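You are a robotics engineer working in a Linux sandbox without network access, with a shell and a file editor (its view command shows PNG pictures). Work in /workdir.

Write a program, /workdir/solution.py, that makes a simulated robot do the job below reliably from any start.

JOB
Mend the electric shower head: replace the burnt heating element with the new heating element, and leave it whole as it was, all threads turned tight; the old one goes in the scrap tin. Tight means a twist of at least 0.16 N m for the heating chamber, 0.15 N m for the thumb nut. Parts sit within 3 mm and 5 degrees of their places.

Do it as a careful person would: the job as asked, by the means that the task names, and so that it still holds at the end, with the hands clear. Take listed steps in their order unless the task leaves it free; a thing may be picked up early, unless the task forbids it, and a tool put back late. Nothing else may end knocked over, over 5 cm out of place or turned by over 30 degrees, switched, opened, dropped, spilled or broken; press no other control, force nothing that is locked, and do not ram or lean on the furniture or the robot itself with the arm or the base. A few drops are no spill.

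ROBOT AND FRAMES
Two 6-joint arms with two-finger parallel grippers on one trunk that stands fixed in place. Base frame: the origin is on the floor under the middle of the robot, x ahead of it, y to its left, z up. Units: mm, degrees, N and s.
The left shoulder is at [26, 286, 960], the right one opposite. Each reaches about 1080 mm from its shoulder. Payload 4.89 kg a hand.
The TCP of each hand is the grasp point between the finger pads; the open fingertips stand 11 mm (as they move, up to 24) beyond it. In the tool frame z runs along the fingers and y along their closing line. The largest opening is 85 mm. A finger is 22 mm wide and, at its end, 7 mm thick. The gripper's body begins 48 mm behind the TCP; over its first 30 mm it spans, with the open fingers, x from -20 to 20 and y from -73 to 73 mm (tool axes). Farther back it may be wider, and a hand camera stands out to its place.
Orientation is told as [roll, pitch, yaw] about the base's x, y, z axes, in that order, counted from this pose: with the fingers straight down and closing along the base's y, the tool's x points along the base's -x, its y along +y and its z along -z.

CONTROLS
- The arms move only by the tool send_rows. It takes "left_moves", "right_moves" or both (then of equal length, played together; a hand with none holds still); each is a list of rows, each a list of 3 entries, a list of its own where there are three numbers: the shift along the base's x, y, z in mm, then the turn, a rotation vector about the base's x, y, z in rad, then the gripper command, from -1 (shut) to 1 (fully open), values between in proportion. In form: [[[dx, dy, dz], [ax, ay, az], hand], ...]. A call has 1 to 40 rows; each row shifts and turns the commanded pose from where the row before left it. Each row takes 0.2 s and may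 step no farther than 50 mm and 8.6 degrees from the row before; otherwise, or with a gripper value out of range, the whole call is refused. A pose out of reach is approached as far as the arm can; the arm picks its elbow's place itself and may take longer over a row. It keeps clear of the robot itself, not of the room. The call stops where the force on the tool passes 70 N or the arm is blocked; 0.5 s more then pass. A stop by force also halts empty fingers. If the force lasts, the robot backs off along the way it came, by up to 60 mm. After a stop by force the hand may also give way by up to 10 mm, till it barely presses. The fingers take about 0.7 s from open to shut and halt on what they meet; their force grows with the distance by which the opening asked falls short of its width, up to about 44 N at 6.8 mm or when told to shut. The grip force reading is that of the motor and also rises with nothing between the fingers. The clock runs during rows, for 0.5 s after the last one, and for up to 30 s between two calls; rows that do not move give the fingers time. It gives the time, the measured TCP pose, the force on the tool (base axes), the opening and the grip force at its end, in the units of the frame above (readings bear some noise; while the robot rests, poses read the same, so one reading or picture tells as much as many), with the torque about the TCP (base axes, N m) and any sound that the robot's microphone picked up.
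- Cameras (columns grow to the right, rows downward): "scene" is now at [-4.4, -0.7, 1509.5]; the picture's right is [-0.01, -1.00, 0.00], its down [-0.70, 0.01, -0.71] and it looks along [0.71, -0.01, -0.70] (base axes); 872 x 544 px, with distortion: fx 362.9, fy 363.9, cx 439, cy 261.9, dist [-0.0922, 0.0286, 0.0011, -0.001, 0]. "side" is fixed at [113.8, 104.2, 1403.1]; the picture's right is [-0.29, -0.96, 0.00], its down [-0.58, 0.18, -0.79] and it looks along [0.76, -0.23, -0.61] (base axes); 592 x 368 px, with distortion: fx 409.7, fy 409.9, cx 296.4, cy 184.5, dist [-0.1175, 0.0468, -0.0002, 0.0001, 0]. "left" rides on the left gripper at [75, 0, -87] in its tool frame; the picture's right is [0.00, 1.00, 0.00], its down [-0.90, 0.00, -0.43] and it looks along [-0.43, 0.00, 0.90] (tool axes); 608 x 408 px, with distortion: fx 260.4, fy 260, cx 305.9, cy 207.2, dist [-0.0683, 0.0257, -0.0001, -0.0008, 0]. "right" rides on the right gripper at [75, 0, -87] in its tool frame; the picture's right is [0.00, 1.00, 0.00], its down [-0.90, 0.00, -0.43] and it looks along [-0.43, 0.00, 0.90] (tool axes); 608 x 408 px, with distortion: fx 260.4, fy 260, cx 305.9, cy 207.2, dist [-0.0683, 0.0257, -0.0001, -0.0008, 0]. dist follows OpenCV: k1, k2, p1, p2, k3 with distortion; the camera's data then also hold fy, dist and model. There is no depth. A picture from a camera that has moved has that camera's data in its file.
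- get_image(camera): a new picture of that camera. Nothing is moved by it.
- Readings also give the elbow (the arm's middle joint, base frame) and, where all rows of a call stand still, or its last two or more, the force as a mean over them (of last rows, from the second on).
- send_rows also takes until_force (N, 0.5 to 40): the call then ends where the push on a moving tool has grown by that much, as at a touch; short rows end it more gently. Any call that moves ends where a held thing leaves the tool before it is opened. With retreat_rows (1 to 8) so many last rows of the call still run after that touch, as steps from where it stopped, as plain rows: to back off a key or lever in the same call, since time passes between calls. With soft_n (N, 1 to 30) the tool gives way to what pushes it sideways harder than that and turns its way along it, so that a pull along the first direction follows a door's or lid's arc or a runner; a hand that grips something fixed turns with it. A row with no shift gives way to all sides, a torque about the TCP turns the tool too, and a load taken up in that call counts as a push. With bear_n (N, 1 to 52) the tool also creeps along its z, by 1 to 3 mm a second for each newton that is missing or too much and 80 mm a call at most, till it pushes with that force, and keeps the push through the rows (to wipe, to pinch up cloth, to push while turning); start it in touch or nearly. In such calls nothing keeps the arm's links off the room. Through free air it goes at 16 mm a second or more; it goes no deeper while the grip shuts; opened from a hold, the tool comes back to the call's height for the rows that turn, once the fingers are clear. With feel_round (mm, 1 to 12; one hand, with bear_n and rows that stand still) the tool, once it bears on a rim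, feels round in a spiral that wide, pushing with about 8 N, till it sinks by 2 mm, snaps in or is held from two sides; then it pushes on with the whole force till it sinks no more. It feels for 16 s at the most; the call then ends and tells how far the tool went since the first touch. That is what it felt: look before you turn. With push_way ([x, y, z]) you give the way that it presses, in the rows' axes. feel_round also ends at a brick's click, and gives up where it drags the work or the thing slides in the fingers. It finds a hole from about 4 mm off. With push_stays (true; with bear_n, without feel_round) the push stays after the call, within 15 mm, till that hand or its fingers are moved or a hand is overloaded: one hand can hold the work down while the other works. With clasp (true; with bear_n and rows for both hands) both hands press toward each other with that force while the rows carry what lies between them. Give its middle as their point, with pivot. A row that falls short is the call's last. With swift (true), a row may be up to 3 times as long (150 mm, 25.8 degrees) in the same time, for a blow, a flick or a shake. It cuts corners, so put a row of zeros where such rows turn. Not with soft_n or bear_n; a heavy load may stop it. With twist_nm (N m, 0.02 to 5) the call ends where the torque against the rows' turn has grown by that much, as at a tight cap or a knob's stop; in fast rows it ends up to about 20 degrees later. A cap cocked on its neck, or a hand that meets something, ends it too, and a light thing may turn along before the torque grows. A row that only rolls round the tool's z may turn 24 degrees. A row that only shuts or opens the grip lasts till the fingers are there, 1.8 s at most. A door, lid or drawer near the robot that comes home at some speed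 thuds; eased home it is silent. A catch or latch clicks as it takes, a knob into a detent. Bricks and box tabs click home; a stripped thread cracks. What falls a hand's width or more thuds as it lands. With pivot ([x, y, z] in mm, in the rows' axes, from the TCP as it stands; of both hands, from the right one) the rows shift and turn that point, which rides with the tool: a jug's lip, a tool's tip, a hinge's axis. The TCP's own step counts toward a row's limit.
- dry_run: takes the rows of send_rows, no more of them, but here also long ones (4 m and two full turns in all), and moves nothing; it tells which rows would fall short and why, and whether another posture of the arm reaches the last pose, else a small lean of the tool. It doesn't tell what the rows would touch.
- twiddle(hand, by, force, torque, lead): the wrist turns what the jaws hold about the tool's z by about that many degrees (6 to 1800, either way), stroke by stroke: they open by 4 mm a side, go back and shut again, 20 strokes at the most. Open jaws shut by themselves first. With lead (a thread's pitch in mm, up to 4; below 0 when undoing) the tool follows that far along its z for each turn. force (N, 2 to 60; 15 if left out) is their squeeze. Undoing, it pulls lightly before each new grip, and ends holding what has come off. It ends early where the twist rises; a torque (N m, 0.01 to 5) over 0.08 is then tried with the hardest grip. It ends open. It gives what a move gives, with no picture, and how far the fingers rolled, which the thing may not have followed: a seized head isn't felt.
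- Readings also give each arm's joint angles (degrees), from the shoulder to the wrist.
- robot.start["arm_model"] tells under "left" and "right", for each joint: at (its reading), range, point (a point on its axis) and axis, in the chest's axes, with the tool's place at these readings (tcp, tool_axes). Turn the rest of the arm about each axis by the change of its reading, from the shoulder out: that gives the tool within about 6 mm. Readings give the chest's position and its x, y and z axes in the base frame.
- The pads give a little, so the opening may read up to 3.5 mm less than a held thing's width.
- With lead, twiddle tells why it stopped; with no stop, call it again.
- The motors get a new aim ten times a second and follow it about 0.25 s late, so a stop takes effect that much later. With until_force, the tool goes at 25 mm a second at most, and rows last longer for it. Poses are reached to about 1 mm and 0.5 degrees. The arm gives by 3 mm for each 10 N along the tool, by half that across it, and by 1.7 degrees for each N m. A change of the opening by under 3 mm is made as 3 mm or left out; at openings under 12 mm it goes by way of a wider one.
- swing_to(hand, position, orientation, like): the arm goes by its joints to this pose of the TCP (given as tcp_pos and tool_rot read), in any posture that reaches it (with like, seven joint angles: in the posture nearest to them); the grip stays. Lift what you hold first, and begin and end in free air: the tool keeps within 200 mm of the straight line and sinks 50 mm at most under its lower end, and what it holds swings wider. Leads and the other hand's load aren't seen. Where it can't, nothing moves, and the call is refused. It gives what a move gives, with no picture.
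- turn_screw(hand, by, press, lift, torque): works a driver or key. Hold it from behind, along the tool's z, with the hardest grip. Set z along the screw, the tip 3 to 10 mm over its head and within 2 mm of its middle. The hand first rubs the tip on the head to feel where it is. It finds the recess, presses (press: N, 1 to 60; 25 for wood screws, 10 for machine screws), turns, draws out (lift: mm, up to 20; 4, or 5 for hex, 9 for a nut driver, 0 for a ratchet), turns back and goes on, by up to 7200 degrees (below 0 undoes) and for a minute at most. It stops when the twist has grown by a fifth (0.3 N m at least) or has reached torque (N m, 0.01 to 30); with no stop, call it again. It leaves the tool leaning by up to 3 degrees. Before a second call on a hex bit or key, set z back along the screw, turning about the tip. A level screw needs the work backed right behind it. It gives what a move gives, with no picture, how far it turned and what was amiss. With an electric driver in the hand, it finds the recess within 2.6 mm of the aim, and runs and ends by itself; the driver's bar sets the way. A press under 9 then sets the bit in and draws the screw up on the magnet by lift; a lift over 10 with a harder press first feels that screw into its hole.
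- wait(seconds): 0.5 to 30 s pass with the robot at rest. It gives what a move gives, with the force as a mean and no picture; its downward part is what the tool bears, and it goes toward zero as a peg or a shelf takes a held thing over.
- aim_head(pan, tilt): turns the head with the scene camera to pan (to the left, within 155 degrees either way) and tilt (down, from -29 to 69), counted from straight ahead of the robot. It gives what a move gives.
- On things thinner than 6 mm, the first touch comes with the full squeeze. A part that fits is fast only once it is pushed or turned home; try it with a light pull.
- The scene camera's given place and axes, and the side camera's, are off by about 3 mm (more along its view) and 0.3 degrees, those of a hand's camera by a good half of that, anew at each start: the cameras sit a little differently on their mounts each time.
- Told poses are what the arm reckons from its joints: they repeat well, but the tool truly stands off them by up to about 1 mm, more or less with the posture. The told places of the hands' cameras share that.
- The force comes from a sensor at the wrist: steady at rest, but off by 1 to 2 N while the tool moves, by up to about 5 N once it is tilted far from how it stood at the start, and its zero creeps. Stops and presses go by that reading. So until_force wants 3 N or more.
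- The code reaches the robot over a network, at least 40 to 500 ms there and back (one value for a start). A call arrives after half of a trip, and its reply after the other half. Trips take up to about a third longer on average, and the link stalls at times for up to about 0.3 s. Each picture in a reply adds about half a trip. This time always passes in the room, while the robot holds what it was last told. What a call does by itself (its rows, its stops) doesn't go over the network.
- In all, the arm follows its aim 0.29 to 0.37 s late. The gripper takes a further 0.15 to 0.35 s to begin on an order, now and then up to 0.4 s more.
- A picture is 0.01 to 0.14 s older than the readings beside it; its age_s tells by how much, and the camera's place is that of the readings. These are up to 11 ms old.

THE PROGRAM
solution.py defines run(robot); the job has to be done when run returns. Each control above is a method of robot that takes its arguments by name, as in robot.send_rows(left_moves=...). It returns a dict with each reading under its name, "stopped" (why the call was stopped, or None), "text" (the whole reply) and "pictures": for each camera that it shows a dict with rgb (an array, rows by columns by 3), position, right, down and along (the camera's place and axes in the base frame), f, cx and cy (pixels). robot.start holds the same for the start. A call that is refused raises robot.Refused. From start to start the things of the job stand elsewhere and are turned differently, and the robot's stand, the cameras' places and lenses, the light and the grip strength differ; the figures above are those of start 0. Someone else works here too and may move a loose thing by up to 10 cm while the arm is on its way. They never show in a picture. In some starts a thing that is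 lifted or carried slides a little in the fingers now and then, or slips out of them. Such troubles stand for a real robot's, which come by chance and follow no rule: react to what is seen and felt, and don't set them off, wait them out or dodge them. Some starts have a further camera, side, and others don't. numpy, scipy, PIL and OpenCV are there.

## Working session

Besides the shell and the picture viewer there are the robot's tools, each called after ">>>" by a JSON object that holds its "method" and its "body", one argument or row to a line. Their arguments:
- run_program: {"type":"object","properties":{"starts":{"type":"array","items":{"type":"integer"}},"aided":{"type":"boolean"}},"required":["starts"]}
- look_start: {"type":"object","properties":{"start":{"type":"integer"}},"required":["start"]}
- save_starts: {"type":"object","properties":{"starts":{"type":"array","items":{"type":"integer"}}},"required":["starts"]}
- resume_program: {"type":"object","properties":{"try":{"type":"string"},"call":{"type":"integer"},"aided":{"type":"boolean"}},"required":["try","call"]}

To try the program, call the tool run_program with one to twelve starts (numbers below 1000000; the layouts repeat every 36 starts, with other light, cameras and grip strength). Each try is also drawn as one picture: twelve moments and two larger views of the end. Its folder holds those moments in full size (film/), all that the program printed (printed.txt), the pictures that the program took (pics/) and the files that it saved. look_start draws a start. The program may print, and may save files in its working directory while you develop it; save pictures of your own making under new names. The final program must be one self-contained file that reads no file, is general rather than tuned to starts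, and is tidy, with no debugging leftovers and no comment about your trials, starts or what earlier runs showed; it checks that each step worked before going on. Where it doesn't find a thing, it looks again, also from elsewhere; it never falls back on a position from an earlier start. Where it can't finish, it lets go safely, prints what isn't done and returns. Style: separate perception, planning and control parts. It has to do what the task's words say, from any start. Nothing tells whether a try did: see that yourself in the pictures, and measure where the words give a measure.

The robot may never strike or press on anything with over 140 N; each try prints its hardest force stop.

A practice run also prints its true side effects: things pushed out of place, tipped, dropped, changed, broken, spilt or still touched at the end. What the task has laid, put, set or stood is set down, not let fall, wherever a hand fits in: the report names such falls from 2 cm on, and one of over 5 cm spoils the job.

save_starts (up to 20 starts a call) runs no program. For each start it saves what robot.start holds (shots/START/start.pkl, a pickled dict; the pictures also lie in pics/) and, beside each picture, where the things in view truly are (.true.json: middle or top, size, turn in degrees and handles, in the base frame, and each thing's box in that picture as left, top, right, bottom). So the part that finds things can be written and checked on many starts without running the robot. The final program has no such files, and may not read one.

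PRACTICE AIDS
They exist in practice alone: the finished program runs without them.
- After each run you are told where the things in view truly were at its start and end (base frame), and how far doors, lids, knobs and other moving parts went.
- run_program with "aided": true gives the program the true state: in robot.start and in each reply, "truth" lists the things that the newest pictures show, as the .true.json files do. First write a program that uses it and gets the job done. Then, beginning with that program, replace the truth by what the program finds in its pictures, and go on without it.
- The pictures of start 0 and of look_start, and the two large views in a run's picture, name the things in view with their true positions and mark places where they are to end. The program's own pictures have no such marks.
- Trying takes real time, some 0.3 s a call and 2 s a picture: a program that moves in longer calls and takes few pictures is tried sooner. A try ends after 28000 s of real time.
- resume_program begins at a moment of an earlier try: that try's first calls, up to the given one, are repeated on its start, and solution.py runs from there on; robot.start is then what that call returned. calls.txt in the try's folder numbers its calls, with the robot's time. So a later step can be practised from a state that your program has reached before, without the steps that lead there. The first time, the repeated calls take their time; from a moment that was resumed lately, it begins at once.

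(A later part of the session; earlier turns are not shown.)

>>> {"method": "run_program", "body": {
  "starts": [840,841,842,843,844,845,846,847,848,849,850,851],
  "aided": true
}}

```text
start 840: the program ran to its end; ended at 604 s after 282 calls; force stops 0; side effects: shower element is still touched; picture: runs/044_start840/film.png
truly, at the start (base frame, mm): shower body middle [832.0, -116.0, 765.0], turned -82.0 degrees; spray face middle [834.0, -132.0, 814.0], turned -82.0 degrees; seal ring middle [834.0, -132.0, 842.0], turned -82.0 degrees; new heating element middle [627.0, 113.0, 775.0], turned -50.0 degrees; thumb nut middle [834.0, -132.0, 853.0], turned -82.0 degrees; scrap tin top [999.0, -231.0, 744.0], turned -67.0 degrees; spares block middle [627.0, 113.0, 750.0], turned -50.0 degrees; woven napkin middle [570.0, 460.0, 768.0], its own corners [[625.0, 475.0, 765.0], [527.0, 453.0, 740.0], [583.0, 377.0, 740.0], [668.0, 491.0, 740.0]], 23% lying open
truly, at the end (base frame, mm): shower body middle [830.0, -117.0, 765.0], turned -82.0 degrees; sieve disc middle [688.0, -25.0, 747.0], turned -129.0 degrees; spray face middle [834.0, -301.0, 764.0], turned -84.0 degrees; seal ring middle [725.0, -109.0, 744.0], turned -119.0 degrees; new heating element middle [626.0, 113.0, 830.0], turned -49.0 degrees; heating chamber middle [651.0, -146.0, 792.0], turned -167.0 degrees; thumb nut middle [737.0, -182.0, 747.0], turned 116.0 degrees; burnt heating element middle [990.0, -228.0, 757.0], turned 101.0 degrees; scrap tin top [999.0, -231.0, 744.0], turned -67.0 degrees; spares block middle [627.0, 113.0, 750.0], turned -50.0 degrees; woven napkin middle [570.0, 460.0, 768.0], its own corners [[625.0, 475.0, 765.0], [527.0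, 453.0, 740.0], [583.0, 377.0, 740.0], [668.0, 491.0, 740.0]], 23% lying open; leaflet middle [1004.0, 130.0, 873.0], turned -53.0 degrees
[81] Setback: FAKE thumb nut 0.30 r 1 z 121 tilt 0.
[112] Setback: FAKE seal ring 0.30 r 1 z 102 tilt 0.
[138] Setback: FAKE spray face 0.30 r 1 z 74 tilt 0.
[163] Setback: FAKE sieve disc 0.30 r 0 z 77 tilt 0.
[221] Setback: FAKE heating chamber 0.30 r 0 z 70 tilt 0.
[252] Setback: FAKE burnt heating element 0.30 r 0 z 41 tilt 0.
[282] Stopped: test done. Not done: plug in the new heating element, put back the heating chamber, put back the sieve disc, put back the spray face, put back the seal ring, put back the thumb nut.

start 841: the program ran to its end; ended at 544 s after 283 calls; force stops 0; side effects: shower element is still touched; picture: runs/044_start841/film.png
truly, at the start (base frame, mm): shower body middle [755.0, -125.0, 765.0], turned -29.0 degrees; spray face middle [770.0, -133.0, 814.0], turned -29.0 degrees; seal ring middle [770.0, -133.0, 842.0], turned -29.0 degrees; new heating element middle [632.0, 117.0, 775.0], turned -72.0 degrees; thumb nut middle [770.0, -133.0, 853.0], turned -29.0 degrees; scrap tin top [1021.0, -224.0, 744.0], turned -55.0 degrees; spares block middle [632.0, 117.0, 750.0], turned -72.0 degrees; scrap tin middle [1021.0, -224.0, 756.0], turned -55.0 degrees
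truly, at the end (base frame, mm): shower body middle [757.0, -124.0, 765.0], turned -28.0 degrees; sieve disc middle [867.0, -47.0, 747.0], turned -26.0 degrees; spray face middle [819.0, -277.0, 764.0], turned -27.0 degrees; seal ring middle [771.0, -24.0, 744.0], turned 1.0 degrees; new heating element middle [632.0, 117.0, 829.0], turned -72.0 degrees; heating chamber middle [735.0, 47.0, 792.0], turned -128.0 degrees; thumb nut middle [723.0, -229.0, 747.0], turned 135.0 degrees; scrap tin top [1021.0, -225.0, 744.0], turned -55.0 degrees; spares block middle [632.0, 117.0, 750.0], turned -72.0 degrees; woven napkin middle [570.0, 460.0, 768.0], its own corners [[625.0, 475.0, 765.0], [527.0, 453.0, 740.0], [583.0, 377.0, 740.0], [668.0, 491.0, 740.0]], 23% lying open; leaflet middle [976.0, 126.0, 873.0], turned -38.0 degrees
[85] Setback: FAKE thumb nut 0.65 r 1 z 121 tilt 0.
[115] Setback: FAKE seal ring 0.65 r 1 z 102 tilt 0.
[141] Setback: FAKE spray face 0.65 r 1 z 74 tilt 0.
[167] Setback: FAKE sieve disc 0.65 r 1 z 77 tilt 0.
[219] Setback: FAKE heating chamber 0.65 r 1 z 70 tilt 0.
[252] Setback: FAKE burnt heating element 0.65 r 0 z 41 tilt 0.
[283] Stopped: test done. Not done: plug in the new heating element, put back the heating chamber, put back the sieve disc, put back the spray face, put back the seal ring, put back the thumb nut.

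start 842: the program ran to its end; ended at 578 s after 286 calls; force stops 0; side effects: shower element is still touched; picture: runs/044_start842/film.png
truly, at the start (base frame, mm): shower body middle [837.0, -203.0, 765.0], turned -11.0 degrees; spray face middle [854.0, -206.0, 814.0], turned -11.0 degrees; seal ring middle [854.0, -206.0, 842.0], turned -11.0 degrees; new heating element middle [671.0, 108.0, 775.0], turned -54.0 degrees; thumb nut middle [854.0, -206.0, 853.0], turned -11.0 degrees; scrap tin top [1070.0, -241.0, 744.0], turned -25.0 degrees; spares block middle [671.0, 108.0, 750.0], turned -54.0 degrees; woven napkin middle [640.0, 460.0, 768.0], its own corners [[696.0, 475.0, 765.0], [598.0, 453.0, 740.0], [654.0, 377.0, 740.0], [738.0, 491.0, 740.0]], 23% lying open
truly, at the end (base frame, mm): shower body middle [837.0, -204.0, 765.0], turned -12.0 degrees; spray face middle [734.0, -26.0, 764.0], turned -36.0 degrees; seal ring middle [817.0, -98.0, 744.0], turned -80.0 degrees; new heating element middle [671.0, 107.0, 830.0], turned -54.0 degrees; heating chamber middle [853.0, -26.0, 792.0], turned -107.0 degrees; thumb nut middle [865.0, -313.0, 747.0], turned 72.0 degrees; scrap tin top [1070.0, -242.0, 744.0], turned -25.0 degrees; spares block middle [671.0, 107.0, 750.0], turned -54.0 degrees; woven napkin middle [640.0, 460.0, 768.0], its own corners [[696.0, 475.0, 765.0], [598.0, 453.0, 740.0], [654.0, 377.0, 740.0], [738.0, 491.0, 740.0]], 23% lying open; leaflet middle [1067.0, 120.0, 873.0], turned -44.0 degrees
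[83] Setback: FAKE thumb nut 0.97 r 2 z 121 tilt 0.
[116] Setback: FAKE seal ring 0.97 r 2 z 102 tilt 0.
[143] Setback: FAKE spray face 0.97 r 3 z 74 tilt 0.
[169] Setback: FAKE sieve disc 0.97 r 1 z 77 tilt 0.
[223] Setback: FAKE heating chamber 0.97 r 1 z 70 tilt 0.
[256] Setback: FAKE burnt heating element 0.97 r 1 z 41 tilt 0.
[286] Stopped: test done. Not done: plug in the new heating element, put back the heating chamber, put back the sieve disc, put back the spray face, put back the seal ring, put back the thumb nut.

start 843: the program ran to its end; ended at 472 s after 261 calls; force stops 0; side effects: shower body is still touched; shower element is still touched; picture: runs/044_start843/film.png
truly, at the start (base frame, mm): shower body middle [706.0, -31.0, 765.0], turned -12.0 degrees; spray face middle [722.0, -34.0, 814.0], turned -12.0 degrees; seal ring middle [722.0, -34.0, 842.0], turned -12.0 degrees; new heating element middle [589.0, 113.0, 775.0], turned -36.0 degrees; thumb nut middle [722.0, -34.0, 853.0], turned -12.0 degrees; scrap tin top [1004.0, -253.0, 744.0], turned -39.0 degrees; spares block middle [589.0, 113.0, 750.0], turned -36.0 degrees; woven napkin middle [570.0, 460.0, 768.0], its own corners [[625.0, 475.0, 765.0], [527.0, 453.0, 740.0], [583.0, 377.0, 740.0], [668.0, 491.0, 740.0]], 23% lying open
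truly, at the end (base frame, mm): shower body middle [706.0, -32.0, 765.0], turned -12.0 degrees; sieve disc middle [722.0, 97.0, 747.0], turned -12.0 degrees; spray face middle [769.0, -239.0, 764.0], turned -12.0 degrees; seal ring middle [674.0, -130.0, 744.0], turned -76.0 degrees; new heating element middle [589.0, 113.0, 829.0], turned -36.0 degrees; heating chamber middle [854.0, -95.0, 792.0], turned -93.0 degrees; thumb nut middle [769.0, -131.0, 747.0], turned 123.0 degrees; scrap tin top [1004.0, -254.0, 744.0], turned -39.0 degrees; spares block middle [589.0, 113.0, 750.0], turned -36.0 degrees; woven napkin middle [570.0, 460.0, 768.0], its own corners [[625.0, 475.0, 765.0], [527.0, 453.0, 740.0], [583.0, 377.0, 740.0], [668.0, 491.0, 740.0]], 23% lying open; leaflet middle [999.0, 135.0, 873.0], turned -41.0 degrees; scrap tin middle [1004.0, -254.0, 756.0], turned -39.0 degrees
[96] Setback: FAKE seal ring 0.30 r 1 z 102 tilt 0.
[122] Setback: FAKE spray face 0.30 r 2 z 74 tilt 0.
[149] Setback: FAKE sieve disc 0.30 r 0 z 77 tilt 0.
[203] Setback: FAKE heating chamber 0.30 r 1 z 70 tilt 0.
[234] Setback: FAKE burnt heating element 0.30 r 1 z 41 tilt 0.
[261] Stopped: test done. Not done: plug in the new heating element, put back the heating chamber, put back the sieve disc, put back the spray face, put back the seal ring, put back the thumb nut.

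start 844: the program ran to its end; ended at 626 s after 265 calls; force stops 0; side effects: shower element is still touched; picture: runs/044_start844/film.png
truly, at the start (base frame, mm): shower body middle [605.0, -501.0, 765.0], turned -86.0 degrees; spray face middle [606.0, -518.0, 814.0], turned -86.0 degrees; seal ring middle [606.0, -518.0, 842.0], turned -86.0 degrees; new heating element middle [547.0, -252.0, 775.0], turned -85.0 degrees; thumb nut middle [606.0, -518.0, 853.0], turned -86.0 degrees; scrap tin top [601.0, -761.0, 744.0], turned -83.0 degrees; scrap tin middle [601.0, -761.0, 756.0], turned -83.0 degrees; spares block middle [547.0, -252.0, 750.0], turned -85.0 degrees
truly, at the end (base frame, mm): shower body middle [604.0, -501.0, 765.0], turned -86.0 degrees; sieve disc middle [690.0, -626.0, 747.0], turned -110.0 degrees; spray face middle [450.0, -398.0, 764.0], turned -116.0 degrees; seal ring middle [498.0, -493.0, 744.0], turned -54.0 degrees; new heating element middle [547.0, -252.0, 829.0], turned -85.0 degrees; thumb nut middle [511.0, -567.0, 747.0], turned 105.0 degrees; scrap tin top [601.0, -761.0, 744.0], turned -83.0 degrees; spares block middle [547.0, -252.0, 750.0], turned -85.0 degrees; woven napkin middle [778.0, 23.0, 768.0], its own corners [[828.0, -6.0, 765.0], [743.0, 48.0, 740.0], [729.0, -45.0, 740.0], [869.0, -24.0, 740.0]], 23% lying open; leaflet middle [841.0, -490.0, 873.0], turned -75.0 degrees
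[98] Setback: FAKE seal ring 0.65 r 1 z 102 tilt 0.
[124] Setback: FAKE spray face 0.65 r 1 z 74 tilt 0.
[151] Setback: FAKE sieve disc 0.65 r 1 z 77 tilt 0.
[204] Setback: FAKE heating chamber 0.65 r 1 z 70 tilt 0.
[235] Setback: FAKE burnt heating element 0.65 r 1 z 41 tilt 0.
[265] Stopped: test done. Not done: plug in the new heating element, put back the heating chamber, put back the sieve disc, put back the spray face, put back the seal ring, put back the thumb nut.

start 845: the program ran to its end; ended at 540 s after 266 calls; force stops 0; side effects: shower element is still touched; picture: runs/044_start845/film.png
truly, at the start (base frame, mm): shower body middle [801.0, -77.0, 765.0], turned 22.0 degrees; spray face middle [817.0, -71.0, 814.0], turned 22.0 degrees; seal ring middle [817.0, -71.0, 842.0], turned 22.0 degrees; new heating element middle [609.0, 105.0, 775.0], turned -36.0 degrees; thumb nut middle [817.0, -71.0, 853.0], turned 22.0 degrees; scrap tin top [1019.0, -235.0, 744.0], turned -72.0 degrees; spares block middle [609.0, 105.0, 750.0], turned -36.0 degrees; woven napkin middle [570.0, 460.0, 768.0], its own corners [[625.0, 475.0, 765.0], [527.0, 453.0, 740.0], [583.0, 377.0, 740.0], [668.0, 491.0, 740.0]], 23% lying open
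truly, at the end (base frame, mm): shower body middle [802.0, -78.0, 765.0], turned 22.0 degrees; spray face middle [865.0, -275.0, 764.0], turned 17.0 degrees; seal ring middle [745.0, 13.0, 744.0], turned -16.0 degrees; new heating element middle [609.0, 105.0, 829.0], turned -36.0 degrees; heating chamber middle [746.0, -227.0, 792.0], turned -123.0 degrees; thumb nut middle [817.0, -178.0, 747.0], turned 124.0 degrees; scrap tin top [1019.0, -235.0, 744.0], turned -72.0 degrees; spares block middle [609.0, 105.0, 750.0], turned -36.0 degrees; woven napkin middle [570.0, 460.0, 768.0], its own corners [[625.0, 475.0, 765.0], [527.0, 453.0, 740.0], [583.0, 377.0, 740.0], [668.0, 491.0, 740.0]], 23% lying open; leaflet middle [986.0, 120.0, 873.0], turned -46.0 degrees
[96] Setback: FAKE seal ring 0.97 r 0 z 102 tilt 0.
[121] Setback: FAKE spray face 0.97 r 0 z 74 tilt 0.
[146] Setback: FAKE sieve disc 0.97 r 1 z 77 tilt 0.
[201] Setback: FAKE heating chamber 0.97 r 1 z 70 tilt 0.
[235] Setback: FAKE burnt heating element 0.97 r 0 z 41 tilt 0.
[266] Stopped: test done. Not done: plug in the new heating element, put back the heating chamber, put back the sieve disc, put back the spray face, put back the seal ring, put back the thumb nut.

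start 846: the program ran to its end; ended at 490 s after 238 calls; force stops 0; side effects: shower element is still touched; picture: runs/044_start846/film.png
truly, at the start (base frame, mm): shower body middle [786.0, -200.0, 765.0], turned -121.0 degrees; spray face middle [778.0, -214.0, 814.0], turned -121.0 degrees; seal ring middle [778.0, -214.0, 842.0], turned -121.0 degrees; new heating element middle [658.0, 26.0, 775.0], turned -64.0 degrees; thumb nut middle [778.0, -214.0, 853.0], turned -121.0 degrees; scrap tin top [1035.0, -362.0, 744.0], turned -34.0 degrees; spares block middle [658.0, 26.0, 750.0], turned -64.0 degrees; woven napkin middle [605.0, 354.0, 768.0], its own corners [[661.0, 369.0, 765.0], [562.0, 347.0, 740.0], [618.0, 271.0, 740.0], [703.0, 385.0, 740.0]], 23% lying open
truly, at the end (base frame, mm): shower body middle [787.0, -202.0, 765.0], turned -122.0 degrees; spray face middle [922.0, -239.0, 764.0], turned -122.0 degrees; seal ring middle [825.0, -311.0, 744.0], turned -122.0 degrees; new heating element middle [658.0, 25.0, 829.0], turned -64.0 degrees; heating chamber middle [646.0, -95.0, 792.0], turned 140.0 degrees; thumb nut middle [682.0, -167.0, 747.0], turned -19.0 degrees; scrap tin top [1035.0, -363.0, 744.0], turned -34.0 degrees; spares block middle [658.0, 26.0, 750.0], turned -64.0 degrees; woven napkin middle [605.0, 354.0, 768.0], its own corners [[661.0, 369.0, 765.0], [562.0, 347.0, 740.0], [618.0, 271.0, 740.0], [703.0, 385.0, 740.0]], 23% lying open; leaflet middle [1018.0, 50.0, 873.0], turned -52.0 degrees
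[122] Setback: FAKE sieve disc 0.30 r 1 z 77 tilt 0.
[175] Setback: FAKE heating chamber 0.30 r 1 z 70 tilt 0.
[209] Setback: FAKE burnt heating element 0.30 r 1 z 41 tilt 0.
[238] Stopped: test done. Not done: plug in the new heating element, put back the heating chamber, put back the sieve disc, put back the spray face, put back the seal ring, put back the thumb nut.

start 847: the program ran to its end; ended at 472 s after 239 calls; force stops 0; side effects: shower element is still touched; picture: runs/044_start847/film.png
truly, at the start (base frame, mm): shower body middle [827.0, -54.0, 765.0], turned -6.0 degrees; spray face middle [844.0, -56.0, 814.0], turned -6.0 degrees; seal ring middle [844.0, -56.0, 842.0], turned -6.0 degrees; new heating element middle [616.0, 112.0, 775.0], turned -44.0 degrees; thumb nut middle [844.0, -56.0, 853.0], turned -6.0 degrees; scrap tin top [1010.0, -217.0, 744.0], turned -58.0 degrees; spares block middle [616.0, 112.0, 750.0], turned -44.0 degrees; woven napkin middle [570.0, 460.0, 768.0], its own corners [[625.0, 475.0, 765.0], [527.0, 453.0, 740.0], [583.0, 377.0, 740.0], [668.0, 491.0, 740.0]], 23% lying open
truly, at the end (base frame, mm): shower body middle [827.0, -53.0, 765.0], turned -6.0 degrees; sieve disc middle [772.0, 52.0, 747.0], turned 154.0 degrees; spray face middle [821.0, -260.0, 764.0], turned -6.0 degrees; seal ring middle [868.0, -164.0, 744.0], turned -6.0 degrees; new heating element middle [616.0, 112.0, 830.0], turned -44.0 degrees; heating chamber middle [712.0, -163.0, 792.0], turned -166.0 degrees; thumb nut middle [796.0, -153.0, 747.0], turned 66.0 degrees; scrap tin top [1010.0, -217.0, 744.0], turned -58.0 degrees; spares block middle [616.0, 112.0, 750.0], turned -44.0 degrees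; woven napkin middle [570.0, 460.0, 768.0], its own corners [[625.0, 475.0, 765.0], [527.0, 453.0, 740.0], [583.0, 377.0, 740.0], [668.0, 491.0, 740.0]], 23% lying open; leaflet middle [984.0, 142.0, 873.0], turned -41.0 degrees
[123] Setback: FAKE sieve disc 0.65 r 0 z 77 tilt 0.
[175] Setback: FAKE heating chamber 0.65 r 0 z 70 tilt 0.
[208] Setback: FAKE burnt heating element 0.65 r 0 z 41 tilt 0.
[239] Stopped: test done. Not done: plug in the new heating element, put back the heating chamber, put back the sieve disc, put back the spray face, put back the seal ring, put back the thumb nut.

start 848: the program ran to its end; ended at 471 s after 239 calls; force stops 0; side effects: shower element is still touched; picture: runs/044_start848/film.png
truly, at the start (base frame, mm): shower body middle [809.0, 12.0, 765.0], turned 4.0 degrees; spray face middle [825.0, 13.0, 814.0], turned 4.0 degrees; seal ring middle [825.0, 13.0, 842.0], turned 4.0 degrees; new heating element middle [637.0, 167.0, 775.0], turned -49.0 degrees; thumb nut middle [825.0, 13.0, 853.0], turned 4.0 degrees; scrap tin top [1033.0, -208.0, 744.0], turned -39.0 degrees; spares block middle [637.0, 167.0, 750.0], turned -49.0 degrees
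truly, at the end (base frame, mm): shower body middle [808.0, 12.0, 765.0], turned 4.0 degrees; sieve disc middle [753.0, 121.0, 747.0], turned 2.0 degrees; spray face middle [850.0, -239.0, 764.0], turned 4.0 degrees; seal ring middle [825.0, -131.0, 744.0], turned 4.0 degrees; new heating element middle [637.0, 166.0, 830.0], turned -49.0 degrees; heating chamber middle [705.0, -119.0, 792.0], turned -155.0 degrees; thumb nut middle [777.0, -84.0, 747.0], turned 75.0 degrees; scrap tin top [1033.0, -208.0, 744.0], turned -39.0 degrees; spares block middle [637.0, 167.0, 750.0], turned -49.0 degrees; woven napkin middle [605.0, 496.0, 768.0], its own corners [[661.0, 510.0, 765.0], [562.0, 488.0, 740.0], [618.0, 413.0, 740.0], [703.0, 526.0, 740.0]], 23% lying open; leaflet middle [1035.0, 159.0, 873.0], turned -48.0 degrees
[121] Setback: FAKE sieve disc 0.97 r 1 z 77 tilt 0.
[175] Setback: FAKE heating chamber 0.97 r 1 z 70 tilt 0.
[208] Setback: FAKE burnt heating element 0.97 r 1 z 41 tilt 0.
[239] Stopped: test done. Not done: plug in the new heating element, put back the heating chamber, put back the sieve disc, put back the spray face, put back the seal ring, put back the thumb nut.

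start 849: the program ran to its end; ended at 410 s after 188 calls; force stops 0; side effects: none; picture: runs/044_start849/film.png
truly, at the start (base frame, mm): shower body middle [810.0, -169.0, 765.0], turned -36.0 degrees; spray face middle [823.0, -179.0, 814.0], turned -36.0 degrees; seal ring middle [823.0, -179.0, 842.0], turned -36.0 degrees; new heating element middle [604.0, 173.0, 775.0], turned -42.0 degrees; thumb nut middle [823.0, -179.0, 853.0], turned -36.0 degrees; scrap tin top [1004.0, -174.0, 744.0], turned -38.0 degrees; spares block middle [604.0, 173.0, 750.0], turned -42.0 degrees
truly, at the end (base frame, mm): shower body middle [856.0, -174.0, 765.0], turned -36.0 degrees; sieve disc middle [942.0, -288.0, 747.0], turned -36.0 degrees; spray face middle [777.0, 24.0, 764.0], turned -37.0 degrees; seal ring middle [836.0, -73.0, 744.0], turned 54.0 degrees; new heating element middle [604.0, 173.0, 775.0], turned -42.0 degrees; heating chamber middle [869.0, -183.0, 810.0], turned -120.0 degrees; thumb nut middle [848.0, -287.0, 747.0], turned 98.0 degrees; scrap tin top [1004.0, -174.0, 744.0], turned -38.0 degrees; scrap tin middle [1004.0, -174.0, 756.0], turned -38.0 degrees; woven napkin middle [570.0, 531.0, 768.0], its own corners [[625.0, 546.0, 765.0], [527.0, 523.0, 740.0], [583.0, 448.0, 740.0], [668.0, 562.0, 740.0]], 23% lying open; spares block middle [604.0, 173.0, 750.0], turned -42.0 degrees; leaflet middle [975.0, 224.0, 873.0], turned -52.0 degrees
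[163] Setback: FAKE heating chamber 0.30 r 1 z 70 tilt 0.
[188] Stopped: the heating chamber is nowhere to be seen. Not done: take off the heating chamber, scrap the burnt heating element, plug in the new heating element, put back the heating chamber, put back the sieve disc, put back the spray face, put back the seal ring, put back the thumb nut.

start 850: the program ran to its end; ended at 515 s after 232 calls; force stops 0; side effects: shower element is still touched; picture: runs/044_start850/film.png
truly, at the start (base frame, mm): shower body middle [770.0, -223.0, 765.0], turned -54.0 degrees; spray face middle [779.0, -236.0, 814.0], turned -54.0 degrees; seal ring middle [779.0, -236.0, 842.0], turned -54.0 degrees; new heating element middle [609.0, 102.0, 775.0], turned -69.0 degrees; thumb nut middle [779.0, -236.0, 853.0], turned -54.0 degrees; scrap tin top [988.0, -243.0, 744.0], turned -60.0 degrees; spares block middle [609.0, 102.0, 750.0], turned -69.0 degrees
truly, at the end (base frame, mm): shower body middle [770.0, -223.0, 765.0], turned -54.0 degrees; spray face middle [805.0, -33.0, 764.0], turned -54.0 degrees; seal ring middle [852.0, -345.0, 744.0], turned -9.0 degrees; new heating element middle [610.0, 101.0, 829.0], turned -69.0 degrees; heating chamber middle [780.0, 88.0, 792.0], turned -139.0 degrees; thumb nut middle [828.0, -141.0, 747.0], turned 151.0 degrees; burnt heating element middle [970.0, -208.0, 756.0], turned -74.0 degrees; scrap tin top [988.0, -243.0, 744.0], turned -60.0 degrees; spares block middle [609.0, 101.0, 750.0], turned -69.0 degrees; woven napkin middle [570.0, 460.0, 768.0], its own corners [[625.0, 475.0, 765.0], [527.0, 453.0, 740.0], [583.0, 377.0, 740.0], [668.0, 491.0, 740.0]], 23% lying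 open; leaflet middle [1006.0, 138.0, 873.0], turned -56.0 degrees
[166] Setback: FAKE heating chamber 0.65 r 0 z 70 tilt 0.
[201] Setback: FAKE burnt heating element 0.65 r 1 z 41 tilt 0.
[232] Stopped: test done. Not done: plug in the new heating element, put back the heating chamber, put back the sieve disc, put back the spray face, put back the seal ring, put back the thumb nut.

start 851: the program ran to its end; ended at 490 s after 224 calls; force stops 0; side effects: none; picture: runs/044_start851/film.png
truly, at the start (base frame, mm): shower body middle [833.0, -126.0, 765.0], turned -14.0 degrees; spray face middle [849.0, -130.0, 814.0], turned -14.0 degrees; seal ring middle [849.0, -130.0, 842.0], turned -14.0 degrees; new heating element middle [665.0, 82.0, 775.0], turned -34.0 degrees; thumb nut middle [849.0, -130.0, 853.0], turned -14.0 degrees; scrap tin top [1011.0, -265.0, 744.0], turned -35.0 degrees; spares block middle [665.0, 82.0, 750.0], turned -34.0 degrees; woven napkin middle [605.0, 425.0, 768.0], its own corners [[661.0, 440.0, 765.0], [562.0, 417.0, 740.0], [618.0, 342.0, 740.0], [703.0, 456.0, 740.0]], 23% lying open; scrap tin middle [1011.0, -265.0, 756.0], turned -35.0 degrees
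truly, at the end (base frame, mm): shower body middle [868.0, -156.0, 765.0], turned -14.0 degrees; sieve disc middle [826.0, -311.0, 747.0], turned -14.0 degrees; spray face middle [790.0, 14.0, 764.0], turned -29.0 degrees; seal ring middle [874.0, -239.0, 744.0], turned 19.0 degrees; new heating element middle [665.0, 82.0, 775.0], turned -34.0 degrees; heating chamber middle [716.0, -214.0, 792.0], turned 180.0 degrees; thumb nut middle [802.0, -226.0, 747.0], turned 173.0 degrees; burnt heating element middle [889.0, -162.0, 785.0], turned -14.0 degrees; scrap tin top [1011.0, -265.0, 744.0], turned -35.0 degrees; scrap tin middle [1011.0, -265.0, 756.0], turned -35.0 degrees; leaflet middle [1017.0, 118.0, 873.0], turned -34.0 degrees; spares block middle [665.0, 82.0, 750.0], turned -34.0 degrees; woven napkin middle [605.0, 425.0, 768.0], its own corners [[661.0, 440.0, 765.0], [562.0, 417.0, 740.0], [618.0, 342.0, 740.0], [703.0, 456.0, 740.0]], 23% lying open
[165] Setback: FAKE heating chamber 0.97 r 0 z 70 tilt 0.
[196] Setback: FAKE burnt heating element 0.97 r 5 z 45 tilt 13.
[224] Stopped: the burnt heating element is nowhere to be seen. Not done: scrap the burnt heating element, plug in the new heating element, put back the heating chamber, put back the sieve disc, put back the spray face, put back the seal ring, put back the thumb nut.
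```

```bash
cd /workdir; ls runs | tail -15; cat mk.sh; wc -l src/*.py; grep -n "find_seated\|see_seated\|def locate" src/*.py
```

```text
043_start467
043_start520
043_start522
044_start840
044_start841
044_start842
044_start843
044_start844
044_start845
044_start846
044_start847
044_start848
044_start849
044_start850
044_start851
#!/bin/bash
# mk.sh [dev files...]
cd /workdir; cat src/*.py > solution.py; for f in "$@"; do cat dev/$f.py >> solution.py; done; python3 -m py_compile solution.py && wc -l solution.py
   135 src/10_base.py
   241 src/20_things.py
   172 src/30_see.py
   152 src/33_shape.py
   224 src/35_find.py
    81 src/38_table.py
   115 src/40_kin.py
   255 src/45_plan.py
   191 src/50_control.py
   621 src/60_job.py
  2187 total
src/35_find.py:210:def find_seated(view, head, part):
src/60_job.py:216:    def see_seated(self, part):
src/60_job.py:219:        rises = (find_seated(view, head, part) for view in chain([self.look()], self.views_of(head.xy, (70, -70))))
src/60_job.py:222:    def locate(self, part):
src/60_job.py:225:        rise = self.see_seated(part) if distance(xy, layout.head.xy) < 30 else None
src/60_job.py:521:        rise = self.see_seated(part)
```

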